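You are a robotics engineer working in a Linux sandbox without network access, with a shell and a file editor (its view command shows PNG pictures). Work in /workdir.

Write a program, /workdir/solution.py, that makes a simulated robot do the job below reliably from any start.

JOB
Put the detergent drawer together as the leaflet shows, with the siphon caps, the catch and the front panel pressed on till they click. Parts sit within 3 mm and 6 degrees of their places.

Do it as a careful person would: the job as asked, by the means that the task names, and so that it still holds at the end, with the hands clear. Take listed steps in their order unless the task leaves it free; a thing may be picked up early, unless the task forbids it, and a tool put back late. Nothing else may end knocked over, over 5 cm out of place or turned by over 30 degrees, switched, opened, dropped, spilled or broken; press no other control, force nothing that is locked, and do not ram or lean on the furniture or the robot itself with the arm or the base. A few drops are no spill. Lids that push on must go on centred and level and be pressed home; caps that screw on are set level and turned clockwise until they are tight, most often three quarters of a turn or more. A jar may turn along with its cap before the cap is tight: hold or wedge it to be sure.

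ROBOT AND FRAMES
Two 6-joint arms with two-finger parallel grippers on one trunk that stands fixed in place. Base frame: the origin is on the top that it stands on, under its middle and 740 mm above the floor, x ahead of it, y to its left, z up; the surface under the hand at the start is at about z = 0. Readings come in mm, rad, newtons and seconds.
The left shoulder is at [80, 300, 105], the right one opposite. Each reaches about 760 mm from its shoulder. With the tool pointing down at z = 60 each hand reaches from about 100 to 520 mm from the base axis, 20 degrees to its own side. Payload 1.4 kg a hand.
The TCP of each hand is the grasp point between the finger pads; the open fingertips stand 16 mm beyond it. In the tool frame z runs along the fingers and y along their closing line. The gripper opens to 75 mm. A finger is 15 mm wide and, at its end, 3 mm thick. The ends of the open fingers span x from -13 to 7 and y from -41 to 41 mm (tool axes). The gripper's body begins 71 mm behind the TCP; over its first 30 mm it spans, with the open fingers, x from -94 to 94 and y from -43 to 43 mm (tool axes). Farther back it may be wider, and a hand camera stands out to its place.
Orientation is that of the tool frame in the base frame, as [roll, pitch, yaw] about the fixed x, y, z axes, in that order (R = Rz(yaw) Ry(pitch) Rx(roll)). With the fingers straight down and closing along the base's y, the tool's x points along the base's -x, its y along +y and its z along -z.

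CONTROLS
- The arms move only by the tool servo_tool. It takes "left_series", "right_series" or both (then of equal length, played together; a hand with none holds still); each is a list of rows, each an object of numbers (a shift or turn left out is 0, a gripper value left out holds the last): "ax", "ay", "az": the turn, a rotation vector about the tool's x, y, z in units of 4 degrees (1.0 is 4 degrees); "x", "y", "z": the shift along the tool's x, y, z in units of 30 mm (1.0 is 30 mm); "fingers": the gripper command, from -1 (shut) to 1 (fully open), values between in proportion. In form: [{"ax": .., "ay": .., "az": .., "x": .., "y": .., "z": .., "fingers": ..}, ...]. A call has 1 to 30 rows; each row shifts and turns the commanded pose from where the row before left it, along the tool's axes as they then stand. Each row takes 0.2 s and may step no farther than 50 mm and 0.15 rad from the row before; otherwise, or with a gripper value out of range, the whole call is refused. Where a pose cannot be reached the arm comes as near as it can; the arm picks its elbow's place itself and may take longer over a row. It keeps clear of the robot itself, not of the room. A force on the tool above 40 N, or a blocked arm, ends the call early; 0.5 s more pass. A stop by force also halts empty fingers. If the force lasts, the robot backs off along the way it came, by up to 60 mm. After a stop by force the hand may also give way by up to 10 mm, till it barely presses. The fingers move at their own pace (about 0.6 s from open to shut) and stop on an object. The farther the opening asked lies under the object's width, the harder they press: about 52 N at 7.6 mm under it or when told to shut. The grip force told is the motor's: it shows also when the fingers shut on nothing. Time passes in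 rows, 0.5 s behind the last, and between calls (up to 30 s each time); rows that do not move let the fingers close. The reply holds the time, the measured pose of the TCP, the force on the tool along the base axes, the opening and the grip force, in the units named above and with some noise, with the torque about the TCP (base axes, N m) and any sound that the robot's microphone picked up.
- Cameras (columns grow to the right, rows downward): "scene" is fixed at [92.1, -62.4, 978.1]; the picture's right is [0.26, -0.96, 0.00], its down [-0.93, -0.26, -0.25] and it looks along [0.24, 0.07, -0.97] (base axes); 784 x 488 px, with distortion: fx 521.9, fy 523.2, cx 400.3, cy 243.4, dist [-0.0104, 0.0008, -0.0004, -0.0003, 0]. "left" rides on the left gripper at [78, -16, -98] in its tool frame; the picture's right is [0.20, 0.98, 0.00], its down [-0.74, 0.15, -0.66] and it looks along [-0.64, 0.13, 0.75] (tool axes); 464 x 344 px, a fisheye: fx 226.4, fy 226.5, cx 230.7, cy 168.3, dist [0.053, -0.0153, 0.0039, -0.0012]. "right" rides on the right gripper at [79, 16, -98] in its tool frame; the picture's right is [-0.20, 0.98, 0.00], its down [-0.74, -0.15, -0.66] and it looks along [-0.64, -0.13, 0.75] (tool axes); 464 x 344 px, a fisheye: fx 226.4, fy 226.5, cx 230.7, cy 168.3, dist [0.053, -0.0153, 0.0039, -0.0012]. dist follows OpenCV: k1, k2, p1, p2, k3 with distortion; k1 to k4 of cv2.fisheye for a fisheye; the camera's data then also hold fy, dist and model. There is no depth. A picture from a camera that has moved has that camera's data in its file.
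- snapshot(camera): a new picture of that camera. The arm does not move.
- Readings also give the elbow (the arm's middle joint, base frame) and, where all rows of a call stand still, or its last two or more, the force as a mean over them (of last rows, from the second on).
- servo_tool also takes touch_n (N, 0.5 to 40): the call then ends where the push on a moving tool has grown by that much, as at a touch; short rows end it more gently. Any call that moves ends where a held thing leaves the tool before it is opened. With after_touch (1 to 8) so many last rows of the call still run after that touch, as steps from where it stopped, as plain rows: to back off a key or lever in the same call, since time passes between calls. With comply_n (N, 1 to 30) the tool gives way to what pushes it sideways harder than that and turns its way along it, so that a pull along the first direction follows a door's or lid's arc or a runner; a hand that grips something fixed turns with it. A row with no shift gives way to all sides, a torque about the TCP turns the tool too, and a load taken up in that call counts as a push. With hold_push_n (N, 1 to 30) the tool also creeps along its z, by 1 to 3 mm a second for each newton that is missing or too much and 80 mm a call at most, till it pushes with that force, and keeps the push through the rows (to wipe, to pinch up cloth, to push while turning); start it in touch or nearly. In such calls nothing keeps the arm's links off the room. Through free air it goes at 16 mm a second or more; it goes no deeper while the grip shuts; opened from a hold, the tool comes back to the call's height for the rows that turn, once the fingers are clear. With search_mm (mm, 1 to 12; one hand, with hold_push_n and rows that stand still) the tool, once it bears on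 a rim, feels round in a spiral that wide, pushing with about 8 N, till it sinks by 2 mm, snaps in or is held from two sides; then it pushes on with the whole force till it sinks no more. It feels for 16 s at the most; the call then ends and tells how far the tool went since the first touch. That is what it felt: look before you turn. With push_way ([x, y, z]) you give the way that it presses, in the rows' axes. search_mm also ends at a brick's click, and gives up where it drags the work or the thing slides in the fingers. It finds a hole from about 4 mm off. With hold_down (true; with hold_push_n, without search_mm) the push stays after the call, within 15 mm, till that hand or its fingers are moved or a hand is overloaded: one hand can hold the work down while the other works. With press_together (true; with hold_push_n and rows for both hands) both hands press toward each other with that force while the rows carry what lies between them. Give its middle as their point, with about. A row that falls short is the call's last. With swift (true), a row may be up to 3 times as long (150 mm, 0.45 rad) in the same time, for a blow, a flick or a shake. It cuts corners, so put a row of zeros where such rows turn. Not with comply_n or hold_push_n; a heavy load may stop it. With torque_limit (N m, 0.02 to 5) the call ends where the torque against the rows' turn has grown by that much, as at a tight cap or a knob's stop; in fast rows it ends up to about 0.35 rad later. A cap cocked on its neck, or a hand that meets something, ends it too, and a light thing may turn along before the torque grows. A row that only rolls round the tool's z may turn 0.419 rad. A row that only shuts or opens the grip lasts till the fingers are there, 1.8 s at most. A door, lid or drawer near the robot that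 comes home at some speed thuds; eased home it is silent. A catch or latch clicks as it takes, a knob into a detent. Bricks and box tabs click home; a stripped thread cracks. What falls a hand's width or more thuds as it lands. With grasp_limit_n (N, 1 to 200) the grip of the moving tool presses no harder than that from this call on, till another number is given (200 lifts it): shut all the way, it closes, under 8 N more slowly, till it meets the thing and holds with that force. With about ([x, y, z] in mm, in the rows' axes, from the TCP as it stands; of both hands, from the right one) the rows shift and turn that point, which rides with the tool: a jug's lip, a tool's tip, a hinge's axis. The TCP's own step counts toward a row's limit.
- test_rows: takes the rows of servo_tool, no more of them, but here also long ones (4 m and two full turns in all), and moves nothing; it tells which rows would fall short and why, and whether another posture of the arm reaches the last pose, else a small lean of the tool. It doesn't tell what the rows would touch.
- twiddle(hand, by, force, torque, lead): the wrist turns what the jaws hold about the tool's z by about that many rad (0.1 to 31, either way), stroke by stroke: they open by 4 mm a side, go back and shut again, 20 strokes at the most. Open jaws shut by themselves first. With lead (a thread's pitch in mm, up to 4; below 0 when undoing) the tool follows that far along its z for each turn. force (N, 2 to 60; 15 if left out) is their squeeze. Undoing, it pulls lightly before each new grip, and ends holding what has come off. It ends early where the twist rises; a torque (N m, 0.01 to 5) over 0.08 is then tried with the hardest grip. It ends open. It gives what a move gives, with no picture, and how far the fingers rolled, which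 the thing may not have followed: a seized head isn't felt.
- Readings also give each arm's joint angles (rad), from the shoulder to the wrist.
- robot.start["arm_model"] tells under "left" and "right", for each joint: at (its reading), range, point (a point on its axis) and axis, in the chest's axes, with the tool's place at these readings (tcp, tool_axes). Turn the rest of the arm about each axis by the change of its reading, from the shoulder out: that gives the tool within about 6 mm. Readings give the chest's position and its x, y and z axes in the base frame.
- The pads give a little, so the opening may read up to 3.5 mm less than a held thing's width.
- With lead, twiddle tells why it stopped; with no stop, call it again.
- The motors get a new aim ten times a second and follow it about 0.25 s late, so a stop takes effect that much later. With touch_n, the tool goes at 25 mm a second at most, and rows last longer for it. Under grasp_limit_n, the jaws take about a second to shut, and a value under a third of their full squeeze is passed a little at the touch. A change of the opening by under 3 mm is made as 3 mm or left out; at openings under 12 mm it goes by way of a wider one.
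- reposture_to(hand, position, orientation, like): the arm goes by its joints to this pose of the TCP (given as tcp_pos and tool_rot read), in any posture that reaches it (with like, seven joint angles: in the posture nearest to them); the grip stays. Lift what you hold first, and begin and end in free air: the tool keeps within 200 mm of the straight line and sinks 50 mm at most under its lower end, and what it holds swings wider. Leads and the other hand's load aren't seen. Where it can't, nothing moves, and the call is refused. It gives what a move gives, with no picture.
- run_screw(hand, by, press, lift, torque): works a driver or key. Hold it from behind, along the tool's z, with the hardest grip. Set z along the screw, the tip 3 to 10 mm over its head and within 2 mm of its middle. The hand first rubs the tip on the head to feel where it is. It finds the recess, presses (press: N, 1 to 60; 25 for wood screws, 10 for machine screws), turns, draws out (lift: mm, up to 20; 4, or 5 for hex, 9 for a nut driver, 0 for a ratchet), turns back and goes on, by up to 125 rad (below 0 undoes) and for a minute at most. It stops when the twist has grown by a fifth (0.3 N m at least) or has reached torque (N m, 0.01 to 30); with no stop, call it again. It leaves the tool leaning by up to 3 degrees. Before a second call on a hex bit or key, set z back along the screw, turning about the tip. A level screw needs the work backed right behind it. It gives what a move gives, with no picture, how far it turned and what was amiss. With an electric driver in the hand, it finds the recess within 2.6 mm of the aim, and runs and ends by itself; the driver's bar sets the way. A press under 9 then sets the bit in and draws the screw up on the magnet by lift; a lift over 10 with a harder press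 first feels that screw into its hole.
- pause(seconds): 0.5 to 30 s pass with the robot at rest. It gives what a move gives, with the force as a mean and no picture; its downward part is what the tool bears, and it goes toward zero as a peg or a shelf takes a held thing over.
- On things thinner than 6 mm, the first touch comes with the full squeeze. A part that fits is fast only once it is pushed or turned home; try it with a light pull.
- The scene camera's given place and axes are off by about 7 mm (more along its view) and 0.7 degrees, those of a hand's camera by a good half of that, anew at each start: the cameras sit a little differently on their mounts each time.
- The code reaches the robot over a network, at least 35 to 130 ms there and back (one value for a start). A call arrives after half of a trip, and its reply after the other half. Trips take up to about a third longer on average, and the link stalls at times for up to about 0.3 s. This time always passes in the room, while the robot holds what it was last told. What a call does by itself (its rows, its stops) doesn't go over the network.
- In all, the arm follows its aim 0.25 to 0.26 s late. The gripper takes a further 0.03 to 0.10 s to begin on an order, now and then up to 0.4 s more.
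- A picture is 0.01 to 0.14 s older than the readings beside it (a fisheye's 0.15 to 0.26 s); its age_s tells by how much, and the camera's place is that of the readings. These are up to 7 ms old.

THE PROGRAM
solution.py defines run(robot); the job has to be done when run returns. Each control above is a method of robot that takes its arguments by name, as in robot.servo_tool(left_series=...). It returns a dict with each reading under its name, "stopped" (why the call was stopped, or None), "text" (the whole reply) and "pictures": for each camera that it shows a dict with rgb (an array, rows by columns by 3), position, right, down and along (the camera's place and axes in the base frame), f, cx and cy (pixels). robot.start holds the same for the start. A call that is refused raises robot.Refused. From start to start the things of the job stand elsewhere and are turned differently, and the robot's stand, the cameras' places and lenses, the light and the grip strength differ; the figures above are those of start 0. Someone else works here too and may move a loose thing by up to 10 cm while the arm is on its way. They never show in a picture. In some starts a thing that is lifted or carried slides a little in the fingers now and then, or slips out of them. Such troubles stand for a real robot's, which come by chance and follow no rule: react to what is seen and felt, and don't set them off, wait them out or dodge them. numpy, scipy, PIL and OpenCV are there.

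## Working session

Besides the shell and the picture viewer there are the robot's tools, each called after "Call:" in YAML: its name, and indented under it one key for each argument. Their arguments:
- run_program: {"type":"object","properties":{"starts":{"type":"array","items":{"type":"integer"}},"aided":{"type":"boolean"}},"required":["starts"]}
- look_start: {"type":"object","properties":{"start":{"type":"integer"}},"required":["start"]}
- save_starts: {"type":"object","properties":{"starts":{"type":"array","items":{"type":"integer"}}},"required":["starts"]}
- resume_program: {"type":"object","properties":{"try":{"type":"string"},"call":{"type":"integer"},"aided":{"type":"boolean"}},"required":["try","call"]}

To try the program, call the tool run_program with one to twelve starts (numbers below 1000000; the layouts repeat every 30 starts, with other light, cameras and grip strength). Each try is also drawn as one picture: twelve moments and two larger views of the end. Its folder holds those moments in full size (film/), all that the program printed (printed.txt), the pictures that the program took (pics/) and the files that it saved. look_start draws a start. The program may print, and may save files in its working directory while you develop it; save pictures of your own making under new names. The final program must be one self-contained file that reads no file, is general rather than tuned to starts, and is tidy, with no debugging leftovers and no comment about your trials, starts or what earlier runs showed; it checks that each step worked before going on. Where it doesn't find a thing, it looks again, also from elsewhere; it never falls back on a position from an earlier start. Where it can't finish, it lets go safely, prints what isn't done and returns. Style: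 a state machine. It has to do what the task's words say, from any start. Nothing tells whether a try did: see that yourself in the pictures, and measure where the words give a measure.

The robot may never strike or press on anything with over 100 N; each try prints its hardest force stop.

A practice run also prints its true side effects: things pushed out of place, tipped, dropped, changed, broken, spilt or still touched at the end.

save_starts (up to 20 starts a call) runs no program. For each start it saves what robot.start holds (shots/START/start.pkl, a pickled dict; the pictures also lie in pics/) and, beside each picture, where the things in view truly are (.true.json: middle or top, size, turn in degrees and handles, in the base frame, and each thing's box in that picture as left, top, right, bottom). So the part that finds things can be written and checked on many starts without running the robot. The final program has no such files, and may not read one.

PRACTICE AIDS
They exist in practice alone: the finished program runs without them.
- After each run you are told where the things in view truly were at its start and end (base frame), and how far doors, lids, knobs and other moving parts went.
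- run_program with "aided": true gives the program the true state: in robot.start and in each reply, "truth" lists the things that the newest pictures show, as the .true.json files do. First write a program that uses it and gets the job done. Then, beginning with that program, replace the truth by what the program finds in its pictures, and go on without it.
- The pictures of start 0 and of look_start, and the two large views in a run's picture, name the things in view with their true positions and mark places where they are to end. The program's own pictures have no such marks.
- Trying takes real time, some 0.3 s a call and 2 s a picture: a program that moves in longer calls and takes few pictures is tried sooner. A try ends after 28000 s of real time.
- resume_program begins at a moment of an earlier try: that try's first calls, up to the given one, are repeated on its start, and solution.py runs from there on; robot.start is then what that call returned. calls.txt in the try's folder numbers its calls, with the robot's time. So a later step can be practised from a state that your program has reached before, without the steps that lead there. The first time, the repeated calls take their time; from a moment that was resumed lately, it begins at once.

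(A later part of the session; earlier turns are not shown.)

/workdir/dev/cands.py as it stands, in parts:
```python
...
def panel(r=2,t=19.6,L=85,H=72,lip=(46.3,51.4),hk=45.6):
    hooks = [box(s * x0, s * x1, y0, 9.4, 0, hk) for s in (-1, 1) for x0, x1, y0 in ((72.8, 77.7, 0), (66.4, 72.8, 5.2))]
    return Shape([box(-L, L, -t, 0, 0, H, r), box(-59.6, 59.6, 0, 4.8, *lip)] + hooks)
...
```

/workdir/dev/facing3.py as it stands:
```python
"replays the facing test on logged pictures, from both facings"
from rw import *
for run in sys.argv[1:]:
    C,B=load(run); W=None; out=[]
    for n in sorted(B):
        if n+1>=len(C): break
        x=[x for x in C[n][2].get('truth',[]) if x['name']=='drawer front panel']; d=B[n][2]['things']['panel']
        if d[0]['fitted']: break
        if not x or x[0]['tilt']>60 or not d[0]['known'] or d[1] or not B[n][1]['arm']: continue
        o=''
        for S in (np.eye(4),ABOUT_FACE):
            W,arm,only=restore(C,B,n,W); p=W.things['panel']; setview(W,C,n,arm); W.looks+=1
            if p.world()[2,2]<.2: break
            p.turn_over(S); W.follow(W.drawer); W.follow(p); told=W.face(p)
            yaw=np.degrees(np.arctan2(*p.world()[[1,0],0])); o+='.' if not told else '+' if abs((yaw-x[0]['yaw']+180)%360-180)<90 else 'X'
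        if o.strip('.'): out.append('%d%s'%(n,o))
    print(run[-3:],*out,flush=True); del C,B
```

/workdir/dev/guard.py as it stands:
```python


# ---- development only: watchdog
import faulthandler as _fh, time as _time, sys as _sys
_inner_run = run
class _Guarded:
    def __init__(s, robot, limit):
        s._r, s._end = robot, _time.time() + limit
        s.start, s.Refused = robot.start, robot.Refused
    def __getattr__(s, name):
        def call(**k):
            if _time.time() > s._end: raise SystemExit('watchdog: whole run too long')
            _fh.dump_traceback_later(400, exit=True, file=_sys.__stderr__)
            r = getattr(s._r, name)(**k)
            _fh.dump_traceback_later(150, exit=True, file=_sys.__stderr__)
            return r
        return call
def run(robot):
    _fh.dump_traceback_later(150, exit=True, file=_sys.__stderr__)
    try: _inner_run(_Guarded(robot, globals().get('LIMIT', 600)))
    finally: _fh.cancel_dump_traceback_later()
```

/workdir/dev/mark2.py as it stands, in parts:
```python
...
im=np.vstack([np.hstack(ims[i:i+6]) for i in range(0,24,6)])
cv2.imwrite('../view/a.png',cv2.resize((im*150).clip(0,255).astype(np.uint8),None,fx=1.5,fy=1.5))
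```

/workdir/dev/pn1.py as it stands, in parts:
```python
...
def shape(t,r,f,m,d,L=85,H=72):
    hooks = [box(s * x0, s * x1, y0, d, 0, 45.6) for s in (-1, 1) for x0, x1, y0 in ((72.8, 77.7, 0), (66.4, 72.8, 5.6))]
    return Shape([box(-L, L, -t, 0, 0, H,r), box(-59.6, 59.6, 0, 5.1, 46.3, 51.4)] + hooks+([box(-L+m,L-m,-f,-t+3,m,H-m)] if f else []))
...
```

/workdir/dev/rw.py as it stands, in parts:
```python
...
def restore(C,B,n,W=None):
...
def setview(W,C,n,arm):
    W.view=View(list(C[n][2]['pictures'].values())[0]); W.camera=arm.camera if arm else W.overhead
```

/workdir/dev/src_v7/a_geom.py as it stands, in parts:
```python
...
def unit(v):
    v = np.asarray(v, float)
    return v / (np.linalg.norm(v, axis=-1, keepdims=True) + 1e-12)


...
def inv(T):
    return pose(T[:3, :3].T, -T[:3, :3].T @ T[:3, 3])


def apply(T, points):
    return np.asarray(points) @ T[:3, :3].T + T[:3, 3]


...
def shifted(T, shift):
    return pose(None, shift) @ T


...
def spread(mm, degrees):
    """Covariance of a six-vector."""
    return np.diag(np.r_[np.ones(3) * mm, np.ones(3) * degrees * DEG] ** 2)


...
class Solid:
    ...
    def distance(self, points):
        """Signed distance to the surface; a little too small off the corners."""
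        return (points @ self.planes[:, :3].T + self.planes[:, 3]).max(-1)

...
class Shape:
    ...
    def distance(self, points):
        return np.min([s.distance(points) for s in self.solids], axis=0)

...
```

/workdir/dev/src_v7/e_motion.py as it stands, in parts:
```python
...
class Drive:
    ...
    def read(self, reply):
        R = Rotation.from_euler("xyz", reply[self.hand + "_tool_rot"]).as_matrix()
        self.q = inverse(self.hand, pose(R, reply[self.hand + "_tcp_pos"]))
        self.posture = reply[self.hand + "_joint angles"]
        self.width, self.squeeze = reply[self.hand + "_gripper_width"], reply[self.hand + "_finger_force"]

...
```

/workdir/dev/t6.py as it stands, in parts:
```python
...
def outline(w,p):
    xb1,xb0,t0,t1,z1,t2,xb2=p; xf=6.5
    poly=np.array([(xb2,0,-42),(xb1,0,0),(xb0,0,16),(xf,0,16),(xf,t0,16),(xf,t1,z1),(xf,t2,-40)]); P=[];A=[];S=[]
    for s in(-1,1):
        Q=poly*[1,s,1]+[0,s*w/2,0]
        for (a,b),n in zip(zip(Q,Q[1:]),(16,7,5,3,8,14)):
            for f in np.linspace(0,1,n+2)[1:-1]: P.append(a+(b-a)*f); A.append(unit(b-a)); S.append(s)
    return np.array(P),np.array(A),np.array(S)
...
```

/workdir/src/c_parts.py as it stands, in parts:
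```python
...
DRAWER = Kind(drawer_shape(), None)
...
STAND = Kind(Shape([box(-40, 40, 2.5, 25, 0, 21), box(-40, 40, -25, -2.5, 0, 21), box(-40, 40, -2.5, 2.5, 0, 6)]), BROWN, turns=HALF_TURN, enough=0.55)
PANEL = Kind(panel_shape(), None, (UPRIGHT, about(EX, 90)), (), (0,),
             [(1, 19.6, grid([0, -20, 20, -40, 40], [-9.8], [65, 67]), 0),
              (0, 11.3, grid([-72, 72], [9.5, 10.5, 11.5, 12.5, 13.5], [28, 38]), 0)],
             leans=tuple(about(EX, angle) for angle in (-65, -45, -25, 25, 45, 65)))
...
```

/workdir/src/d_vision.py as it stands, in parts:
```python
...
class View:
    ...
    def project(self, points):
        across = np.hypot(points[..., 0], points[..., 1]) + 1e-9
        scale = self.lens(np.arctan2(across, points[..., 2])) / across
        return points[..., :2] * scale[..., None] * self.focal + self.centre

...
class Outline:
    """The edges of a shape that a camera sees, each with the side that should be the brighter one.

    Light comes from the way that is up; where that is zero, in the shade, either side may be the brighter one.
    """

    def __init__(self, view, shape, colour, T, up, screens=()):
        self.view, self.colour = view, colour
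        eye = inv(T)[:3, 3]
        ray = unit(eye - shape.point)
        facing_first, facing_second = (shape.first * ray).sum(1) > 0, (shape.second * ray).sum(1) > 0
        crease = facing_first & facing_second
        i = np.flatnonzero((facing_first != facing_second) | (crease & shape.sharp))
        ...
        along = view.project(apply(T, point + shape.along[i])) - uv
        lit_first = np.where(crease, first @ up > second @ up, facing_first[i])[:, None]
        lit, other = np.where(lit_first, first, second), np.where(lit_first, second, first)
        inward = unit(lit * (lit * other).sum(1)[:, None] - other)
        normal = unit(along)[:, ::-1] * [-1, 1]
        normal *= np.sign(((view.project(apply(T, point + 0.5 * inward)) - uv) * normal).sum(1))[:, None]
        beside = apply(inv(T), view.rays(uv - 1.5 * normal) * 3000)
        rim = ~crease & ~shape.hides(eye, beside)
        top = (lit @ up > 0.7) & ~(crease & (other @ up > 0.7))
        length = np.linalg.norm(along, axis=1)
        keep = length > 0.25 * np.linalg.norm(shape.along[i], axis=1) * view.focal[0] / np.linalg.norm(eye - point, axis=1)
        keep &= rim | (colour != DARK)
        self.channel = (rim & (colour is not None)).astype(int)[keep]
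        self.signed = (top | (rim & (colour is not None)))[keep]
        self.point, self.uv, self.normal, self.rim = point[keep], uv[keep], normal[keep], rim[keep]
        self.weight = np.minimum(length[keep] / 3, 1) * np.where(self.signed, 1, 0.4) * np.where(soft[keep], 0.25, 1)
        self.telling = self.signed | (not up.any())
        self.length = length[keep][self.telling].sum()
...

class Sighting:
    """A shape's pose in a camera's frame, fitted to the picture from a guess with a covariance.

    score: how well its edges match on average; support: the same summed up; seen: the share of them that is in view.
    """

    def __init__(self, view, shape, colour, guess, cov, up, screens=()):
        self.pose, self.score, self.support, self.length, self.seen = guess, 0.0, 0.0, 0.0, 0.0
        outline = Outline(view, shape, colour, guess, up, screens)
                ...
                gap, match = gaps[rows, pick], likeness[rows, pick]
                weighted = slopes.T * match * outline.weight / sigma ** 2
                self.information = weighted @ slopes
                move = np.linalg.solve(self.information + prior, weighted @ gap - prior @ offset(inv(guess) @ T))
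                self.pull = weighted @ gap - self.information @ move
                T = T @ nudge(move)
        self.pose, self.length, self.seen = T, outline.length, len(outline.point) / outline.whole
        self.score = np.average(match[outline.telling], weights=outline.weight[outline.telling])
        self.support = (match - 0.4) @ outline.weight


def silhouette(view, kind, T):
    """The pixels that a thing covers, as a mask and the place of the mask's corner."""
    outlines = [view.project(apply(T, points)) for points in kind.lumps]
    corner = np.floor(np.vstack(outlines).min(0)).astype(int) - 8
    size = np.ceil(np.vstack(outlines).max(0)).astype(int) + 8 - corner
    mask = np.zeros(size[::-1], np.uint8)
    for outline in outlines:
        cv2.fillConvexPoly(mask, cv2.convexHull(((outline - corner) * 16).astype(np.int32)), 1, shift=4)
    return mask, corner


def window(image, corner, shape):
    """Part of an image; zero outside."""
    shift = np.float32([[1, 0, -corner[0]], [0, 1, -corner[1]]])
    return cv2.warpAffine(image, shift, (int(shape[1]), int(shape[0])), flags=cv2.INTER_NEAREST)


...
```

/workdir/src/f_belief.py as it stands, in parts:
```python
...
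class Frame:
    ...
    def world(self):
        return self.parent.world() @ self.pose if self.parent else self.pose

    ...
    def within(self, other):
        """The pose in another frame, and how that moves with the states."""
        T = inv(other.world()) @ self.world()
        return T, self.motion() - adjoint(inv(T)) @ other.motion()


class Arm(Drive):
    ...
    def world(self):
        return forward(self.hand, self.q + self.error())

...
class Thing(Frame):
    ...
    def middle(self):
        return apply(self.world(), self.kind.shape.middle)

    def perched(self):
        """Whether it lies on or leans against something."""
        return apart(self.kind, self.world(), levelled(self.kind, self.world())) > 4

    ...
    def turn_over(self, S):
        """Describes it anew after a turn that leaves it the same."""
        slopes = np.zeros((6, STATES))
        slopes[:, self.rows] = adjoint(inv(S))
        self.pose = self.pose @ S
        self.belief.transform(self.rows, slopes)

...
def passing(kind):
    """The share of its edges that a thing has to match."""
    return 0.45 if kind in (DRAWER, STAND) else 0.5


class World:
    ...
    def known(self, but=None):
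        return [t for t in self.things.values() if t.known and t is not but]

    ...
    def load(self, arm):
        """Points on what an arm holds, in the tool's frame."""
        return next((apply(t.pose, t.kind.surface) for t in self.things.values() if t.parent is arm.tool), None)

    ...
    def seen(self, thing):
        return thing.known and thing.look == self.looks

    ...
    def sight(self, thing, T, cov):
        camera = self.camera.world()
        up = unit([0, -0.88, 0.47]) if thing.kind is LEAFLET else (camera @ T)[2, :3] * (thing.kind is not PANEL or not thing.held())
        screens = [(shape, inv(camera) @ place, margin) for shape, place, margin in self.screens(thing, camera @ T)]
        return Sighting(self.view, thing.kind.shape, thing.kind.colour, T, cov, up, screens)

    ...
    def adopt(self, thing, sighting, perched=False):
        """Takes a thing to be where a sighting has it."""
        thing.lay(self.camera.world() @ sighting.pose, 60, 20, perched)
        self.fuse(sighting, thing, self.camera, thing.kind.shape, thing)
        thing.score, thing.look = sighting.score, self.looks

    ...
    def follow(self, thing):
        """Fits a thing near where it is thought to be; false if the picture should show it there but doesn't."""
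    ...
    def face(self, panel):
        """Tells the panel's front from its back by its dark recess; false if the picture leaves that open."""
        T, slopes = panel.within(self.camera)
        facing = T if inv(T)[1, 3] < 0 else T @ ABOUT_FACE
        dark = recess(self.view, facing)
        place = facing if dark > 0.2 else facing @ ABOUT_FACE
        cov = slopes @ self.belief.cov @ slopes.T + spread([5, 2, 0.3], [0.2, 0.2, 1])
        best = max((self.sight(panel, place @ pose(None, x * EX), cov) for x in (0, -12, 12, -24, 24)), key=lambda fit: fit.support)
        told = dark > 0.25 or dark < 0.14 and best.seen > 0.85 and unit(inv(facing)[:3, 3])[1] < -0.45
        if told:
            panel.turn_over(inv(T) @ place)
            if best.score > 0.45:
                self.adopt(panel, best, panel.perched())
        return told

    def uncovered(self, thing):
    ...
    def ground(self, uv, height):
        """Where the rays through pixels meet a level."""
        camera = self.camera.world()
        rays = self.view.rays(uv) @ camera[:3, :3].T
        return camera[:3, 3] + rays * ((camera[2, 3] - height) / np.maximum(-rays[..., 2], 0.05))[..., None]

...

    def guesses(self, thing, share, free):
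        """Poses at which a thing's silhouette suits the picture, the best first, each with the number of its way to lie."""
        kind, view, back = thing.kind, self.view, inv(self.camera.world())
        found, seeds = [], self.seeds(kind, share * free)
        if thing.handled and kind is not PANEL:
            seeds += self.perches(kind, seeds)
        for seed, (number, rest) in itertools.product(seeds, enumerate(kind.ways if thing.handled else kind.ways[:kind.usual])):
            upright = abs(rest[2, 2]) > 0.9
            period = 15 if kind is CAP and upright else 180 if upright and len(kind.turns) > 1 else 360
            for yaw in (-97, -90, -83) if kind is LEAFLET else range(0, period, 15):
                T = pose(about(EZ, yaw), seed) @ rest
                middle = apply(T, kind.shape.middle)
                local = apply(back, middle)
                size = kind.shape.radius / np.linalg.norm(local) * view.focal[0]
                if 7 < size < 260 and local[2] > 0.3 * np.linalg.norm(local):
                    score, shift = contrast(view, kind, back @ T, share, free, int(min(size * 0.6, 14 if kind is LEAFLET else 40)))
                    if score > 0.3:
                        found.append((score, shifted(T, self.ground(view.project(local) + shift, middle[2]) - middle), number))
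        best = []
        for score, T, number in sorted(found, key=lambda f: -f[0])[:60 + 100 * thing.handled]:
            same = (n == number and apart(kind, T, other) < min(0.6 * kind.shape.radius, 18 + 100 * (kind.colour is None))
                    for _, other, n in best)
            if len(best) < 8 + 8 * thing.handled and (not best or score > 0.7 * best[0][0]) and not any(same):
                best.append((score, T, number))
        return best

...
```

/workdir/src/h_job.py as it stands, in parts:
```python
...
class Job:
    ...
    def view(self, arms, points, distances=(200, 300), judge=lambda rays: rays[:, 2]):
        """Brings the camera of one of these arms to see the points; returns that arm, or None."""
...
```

View /workdir/view/a.png

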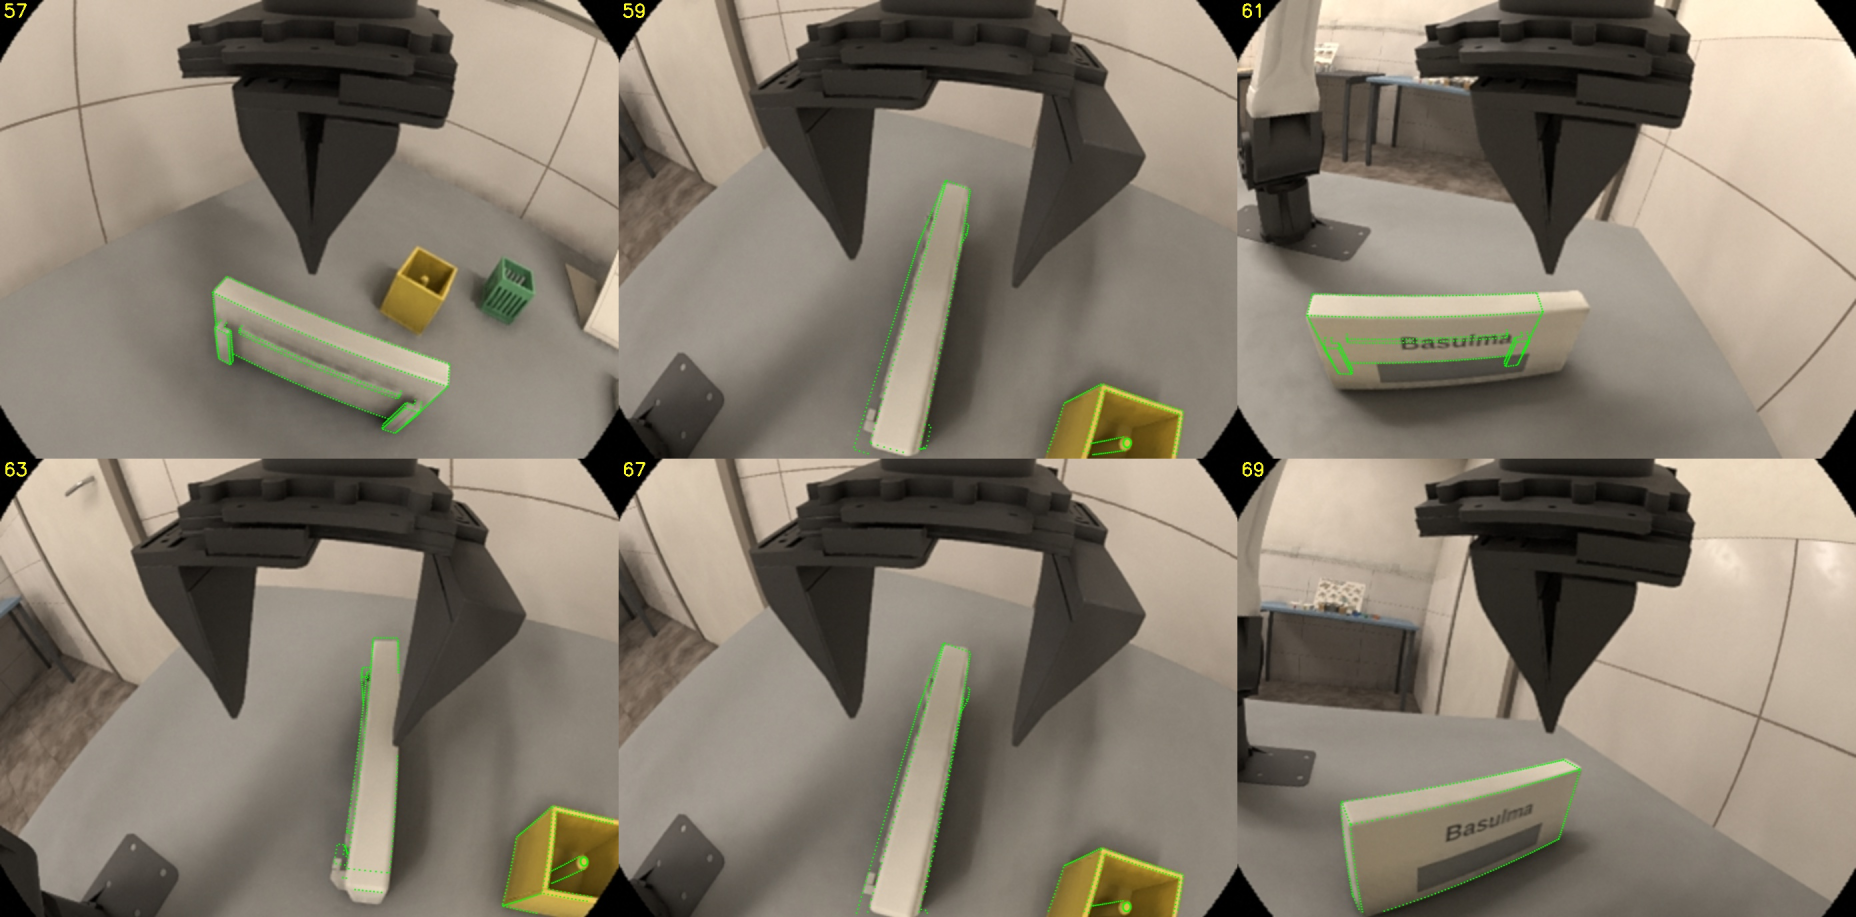

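```bash
cd /workdir/dev; cat > edges.py <<'E'
from rw import *
import re
src=open('/workdir/src/d_vision.py').read().replace("        self.support = (match - 0.4) @ outline.weight\n","        self.support = (match - 0.4) @ outline.weight; self.o=outline; self.match=match\n")
exec(src[src.index('class Sighting'):src.index('def silhouette')],restore.__globals__); import lib; lib.Sighting=restore.__globals__['Sighting']
ims=[]
for run,n in (('027_start185',59),('027_start185',77),('027_start185',57),('027_start188',50),('027_start190',20),('027_start190',14)):
    C,B=load(run); W,arm,only=restore(C,B,n); p=W.things['panel']; setview(W,C,n,arm); W.looks+=1; W.follow(W.drawer)
    T,sl=p.within(W.camera); s=W.sight(p,T,sl@W.belief.cov@sl.T*1.5+spread(.2,.2)); o=s.o; P=o.point
    g=np.where(P[:,1]<0.3,np.where(P[:,2]>68,'top','box'),np.where(abs(P[:,0])>62,'hook','ledge'))
    print(run,n,'%.2f'%s.score,*['%s %.0f:%.2f'%(k,o.weight[m].sum(),np.average(s.match[m],weights=o.weight[m])) for k in ('top','box','hook','ledge') for m in [(g==k)&o.telling] if m.any()])
    im=cv2.resize(W.view.rgb[:,:,::-1],None,fx=3,fy=3,interpolation=cv2.INTER_CUBIC); uv=W.view.project(apply(s.pose,P))
    for u,m,t in zip(uv,s.match,o.telling):
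        if t: cv2.circle(im,tuple(int(a) for a in((u+.5)*3-.5)*16),14,(0,int(255*m),int(255*(1-m))),-1,cv2.LINE_AA,4)
    c=(uv.mean(0)*3).astype(int); ims.append(window(im,c-[300,260],(520,600))[::-1,::-1])
cv2.imwrite('../view/a.png',np.vstack([np.hstack(ims[:3]),np.hstack(ims[3:])]))
E
python3 edges.py
```

```text
027_start185 59 0.48 top 88:0.58 hook 19:0.41 ledge 43:0.32
027_start185 77 0.52 top 89:0.65 hook 15:0.42 ledge 42:0.27
027_start185 57 0.64 top 88:0.93 hook 23:0.63 ledge 47:0.09
027_start188 50 0.42 top 89:0.70 hook 24:0.15 ledge 50:0.03
027_start190 20 0.34 top 80:0.61 hook 27:0.18 ledge 52:0.01
027_start190 14 0.52 top 76:0.74 hook 10:0.18 ledge 40:0.20
```

View /workdir/view/a.png

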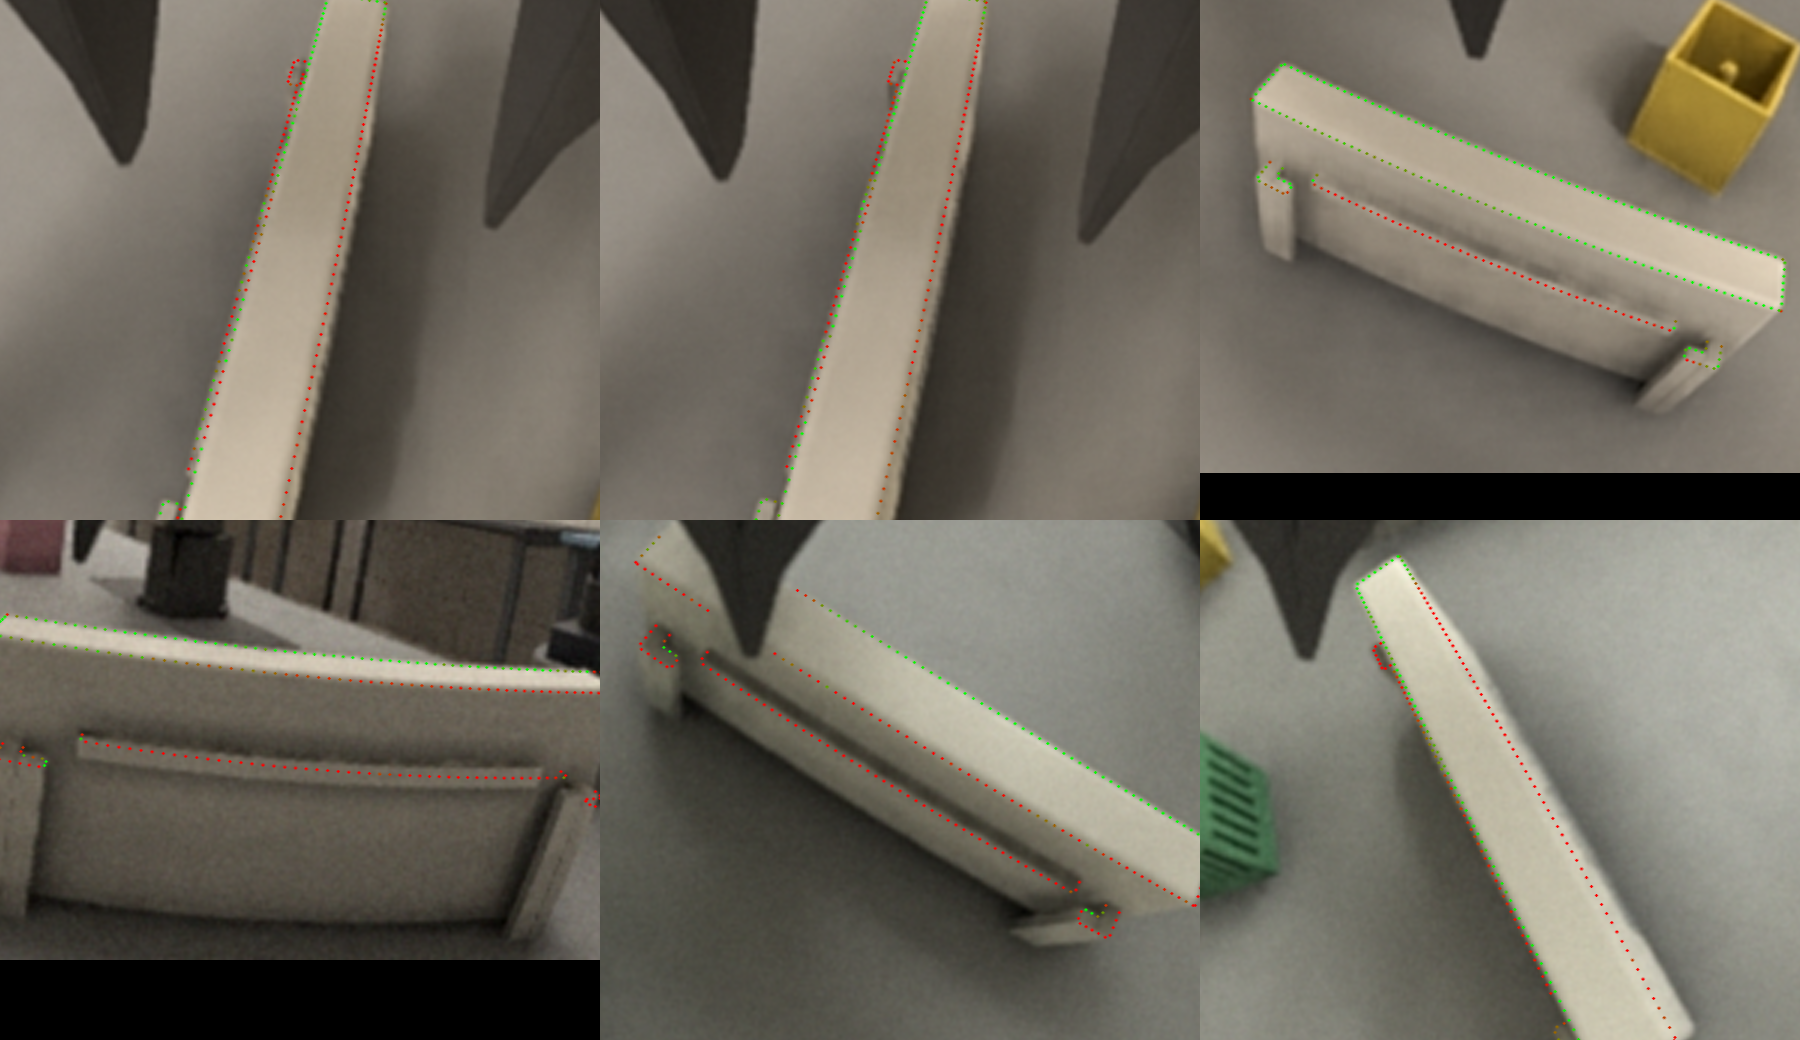

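```bash
cd /workdir; python3 - <<'E'
def sub(f,a,b,n=1):
    s=open(f).read(); assert s.count(a)>=1,(f,a); assert n!=1 or s.count(a)==1,(f,a,s.count(a)); open(f,'w').write(s.replace(a,b))
f='src/f_belief.py'; h='src/h_job.py'; d='src/d_vision.py'
sub(d,'''        top = (lit @ up > 0.7) & ~(crease & (other @ up > 0.7))
''','''        top = (lit @ up > 0.7) & ~(crease & (other @ up > 0.7)) & (shape.distance(point + 6 * inward + 8 * lit) > 0)
''')
sub(d,'''    Light comes from the way that is up; where that is zero, in the shade, either side may be the brighter one.
''','''    Light comes from the way that is up; where that is zero, or close under a wall, either side may be the brighter one.
''')
sub(f,'return 0.45 if kind in (DRAWER, STAND) else 0.5','return 0.45 if kind in (DRAWER, STAND, PANEL) else 0.5')
sub(f,'''                    if score > 0.3:
                        found.append((score, shifted(T, self.ground(view.project(local) + shift, middle[2]) - middle), number))
''','''                    T = shifted(T, self.ground(view.project(local) + shift, middle[2]) - middle)
                    if score > 0.3 and (number < len(kind.rests) or self.propped(thing, T)):
                        found.append((score, T, number))
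''')
sub(f,'''    def guesses(self, thing, share, free):
''','''    def propped(self, thing, T):
        """Whether a thing at this pose has another one to lean on."""
        return any(t.kind.shape.hull.distance(apply(inv(t.world()) @ T, thing.kind.surface)).min() < 10 for t in self.known(thing))

    def guesses(self, thing, share, free):
''')
sub(f,'''        told = dark > 0.25 or dark < 0.14 and best.seen > 0.85 and unit(inv(facing)[:3, 3])[1] < -0.45
        if told:
            panel.turn_over(inv(T) @ place)
            if best.score > 0.45:
                self.adopt(panel, best, panel.perched())
        return told
''','''        blank = dark < 0.14 and self.seen(panel) and best.seen > 0.85 and unit(inv(facing)[:3, 3])[1] < -0.45
        told = best.score > 0.5 and (dark > 0.25 or blank)
        if told:
            self.adopt(panel, best, panel.perched())
        return told
''')
E
cd dev; python3 edges.py; python3 lean.py; (python3 facing3.py $(cd ../runs; ls -d 027_* 022_*[0-3]) > /tmp/a.txt & python3 facing3.py $(cd ../runs; ls -d 023_* 022_*[4-9]) > /tmp/b.txt; wait); cat /tmp/a.txt /tmp/b.txt | cut -c1-250 | paste -sd'|'
```

```text
027_start185 59 0.54 top 88:0.56 hook 19:0.43
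027_start185 77 0.63 top 89:0.65 hook 15:0.49
027_start185 57 0.86 top 88:0.94 hook 23:0.60 ledge 3:0.67
027_start188 50 0.73 top 87:0.84 hook 23:0.34 ledge 2:0.09
027_start190 20 0.54 top 79:0.68 hook 27:0.19 ledge 4:0.00
027_start190 14 0.69 top 76:0.75 hook 10:0.23
81s 0.76 d[ 4. -0. -2.] t44/45 10.5s
83h 0.96 d[  9. -10. -10.] t43/45 3.6s
85h 0.88 d[ 3. -8. -5.] t43/45 5.7s
87h 0.81 d[ 3. -8. -6.] t44/45 3.5s
89h 0.53 d[ 5. -0. -4.] t45/45 6.2s
91h ? 3.2s
93h ? 5.0s
95h ? 0.1s
97h ? 4.5s
160|161 105++|162 114++|163 115++|180 61++ 63++|181 53++ 55++|182 58++ 60++|183 55++ 57++|184 60++ 62++|185 55++ 57++ 65++ 69.X|186|187 54++ 56++|188 50++ 58++ 60++ 62++|189 55++|190 16++ 18++ 26++ 31++|191 58++ 60++|156|157 86++|158 60++|159 54++|164 103++|165 36++|166 60++|167 222X. 225++ 228++ 287XX 290XX 292XX 297XX 320++ 517++ 520++ 523++ 526++|168 61++ 63++|169|170 71++ 73++|171 38++|172 15++ 17++|173 14++|174 37++|175 38++ 44++|176 63++ 65++|177 60++ 62++ 156++ 162++ 164++ 166++|178 60++ 62++|179 75++ 77++
```

```bash
cd /workdir; wc -l src/*.py; cat dev/build.sh; ls runs | tail -15
```

```text
   160 src/a_geom.py
   156 src/b_arm.py
    89 src/c_parts.py
   298 src/d_vision.py
   135 src/e_motion.py
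   547 src/f_belief.py
   332 src/g_plan.py
   638 src/h_job.py
  2355 total
#!/bin/bash
# build.sh [extra python lines]: development build
cd /workdir; cat src/*.py > solution.py; echo -e "\n$1\n" >> solution.py; cat dev/trace.py dev/guard.py >> solution.py; python3 -m py_compile solution.py
024_start176
025_start176
026_start176
027_start180
027_start181
027_start182
027_start183
027_start184
027_start185
027_start186
027_start187
027_start188
027_start189
027_start190
027_start191
```

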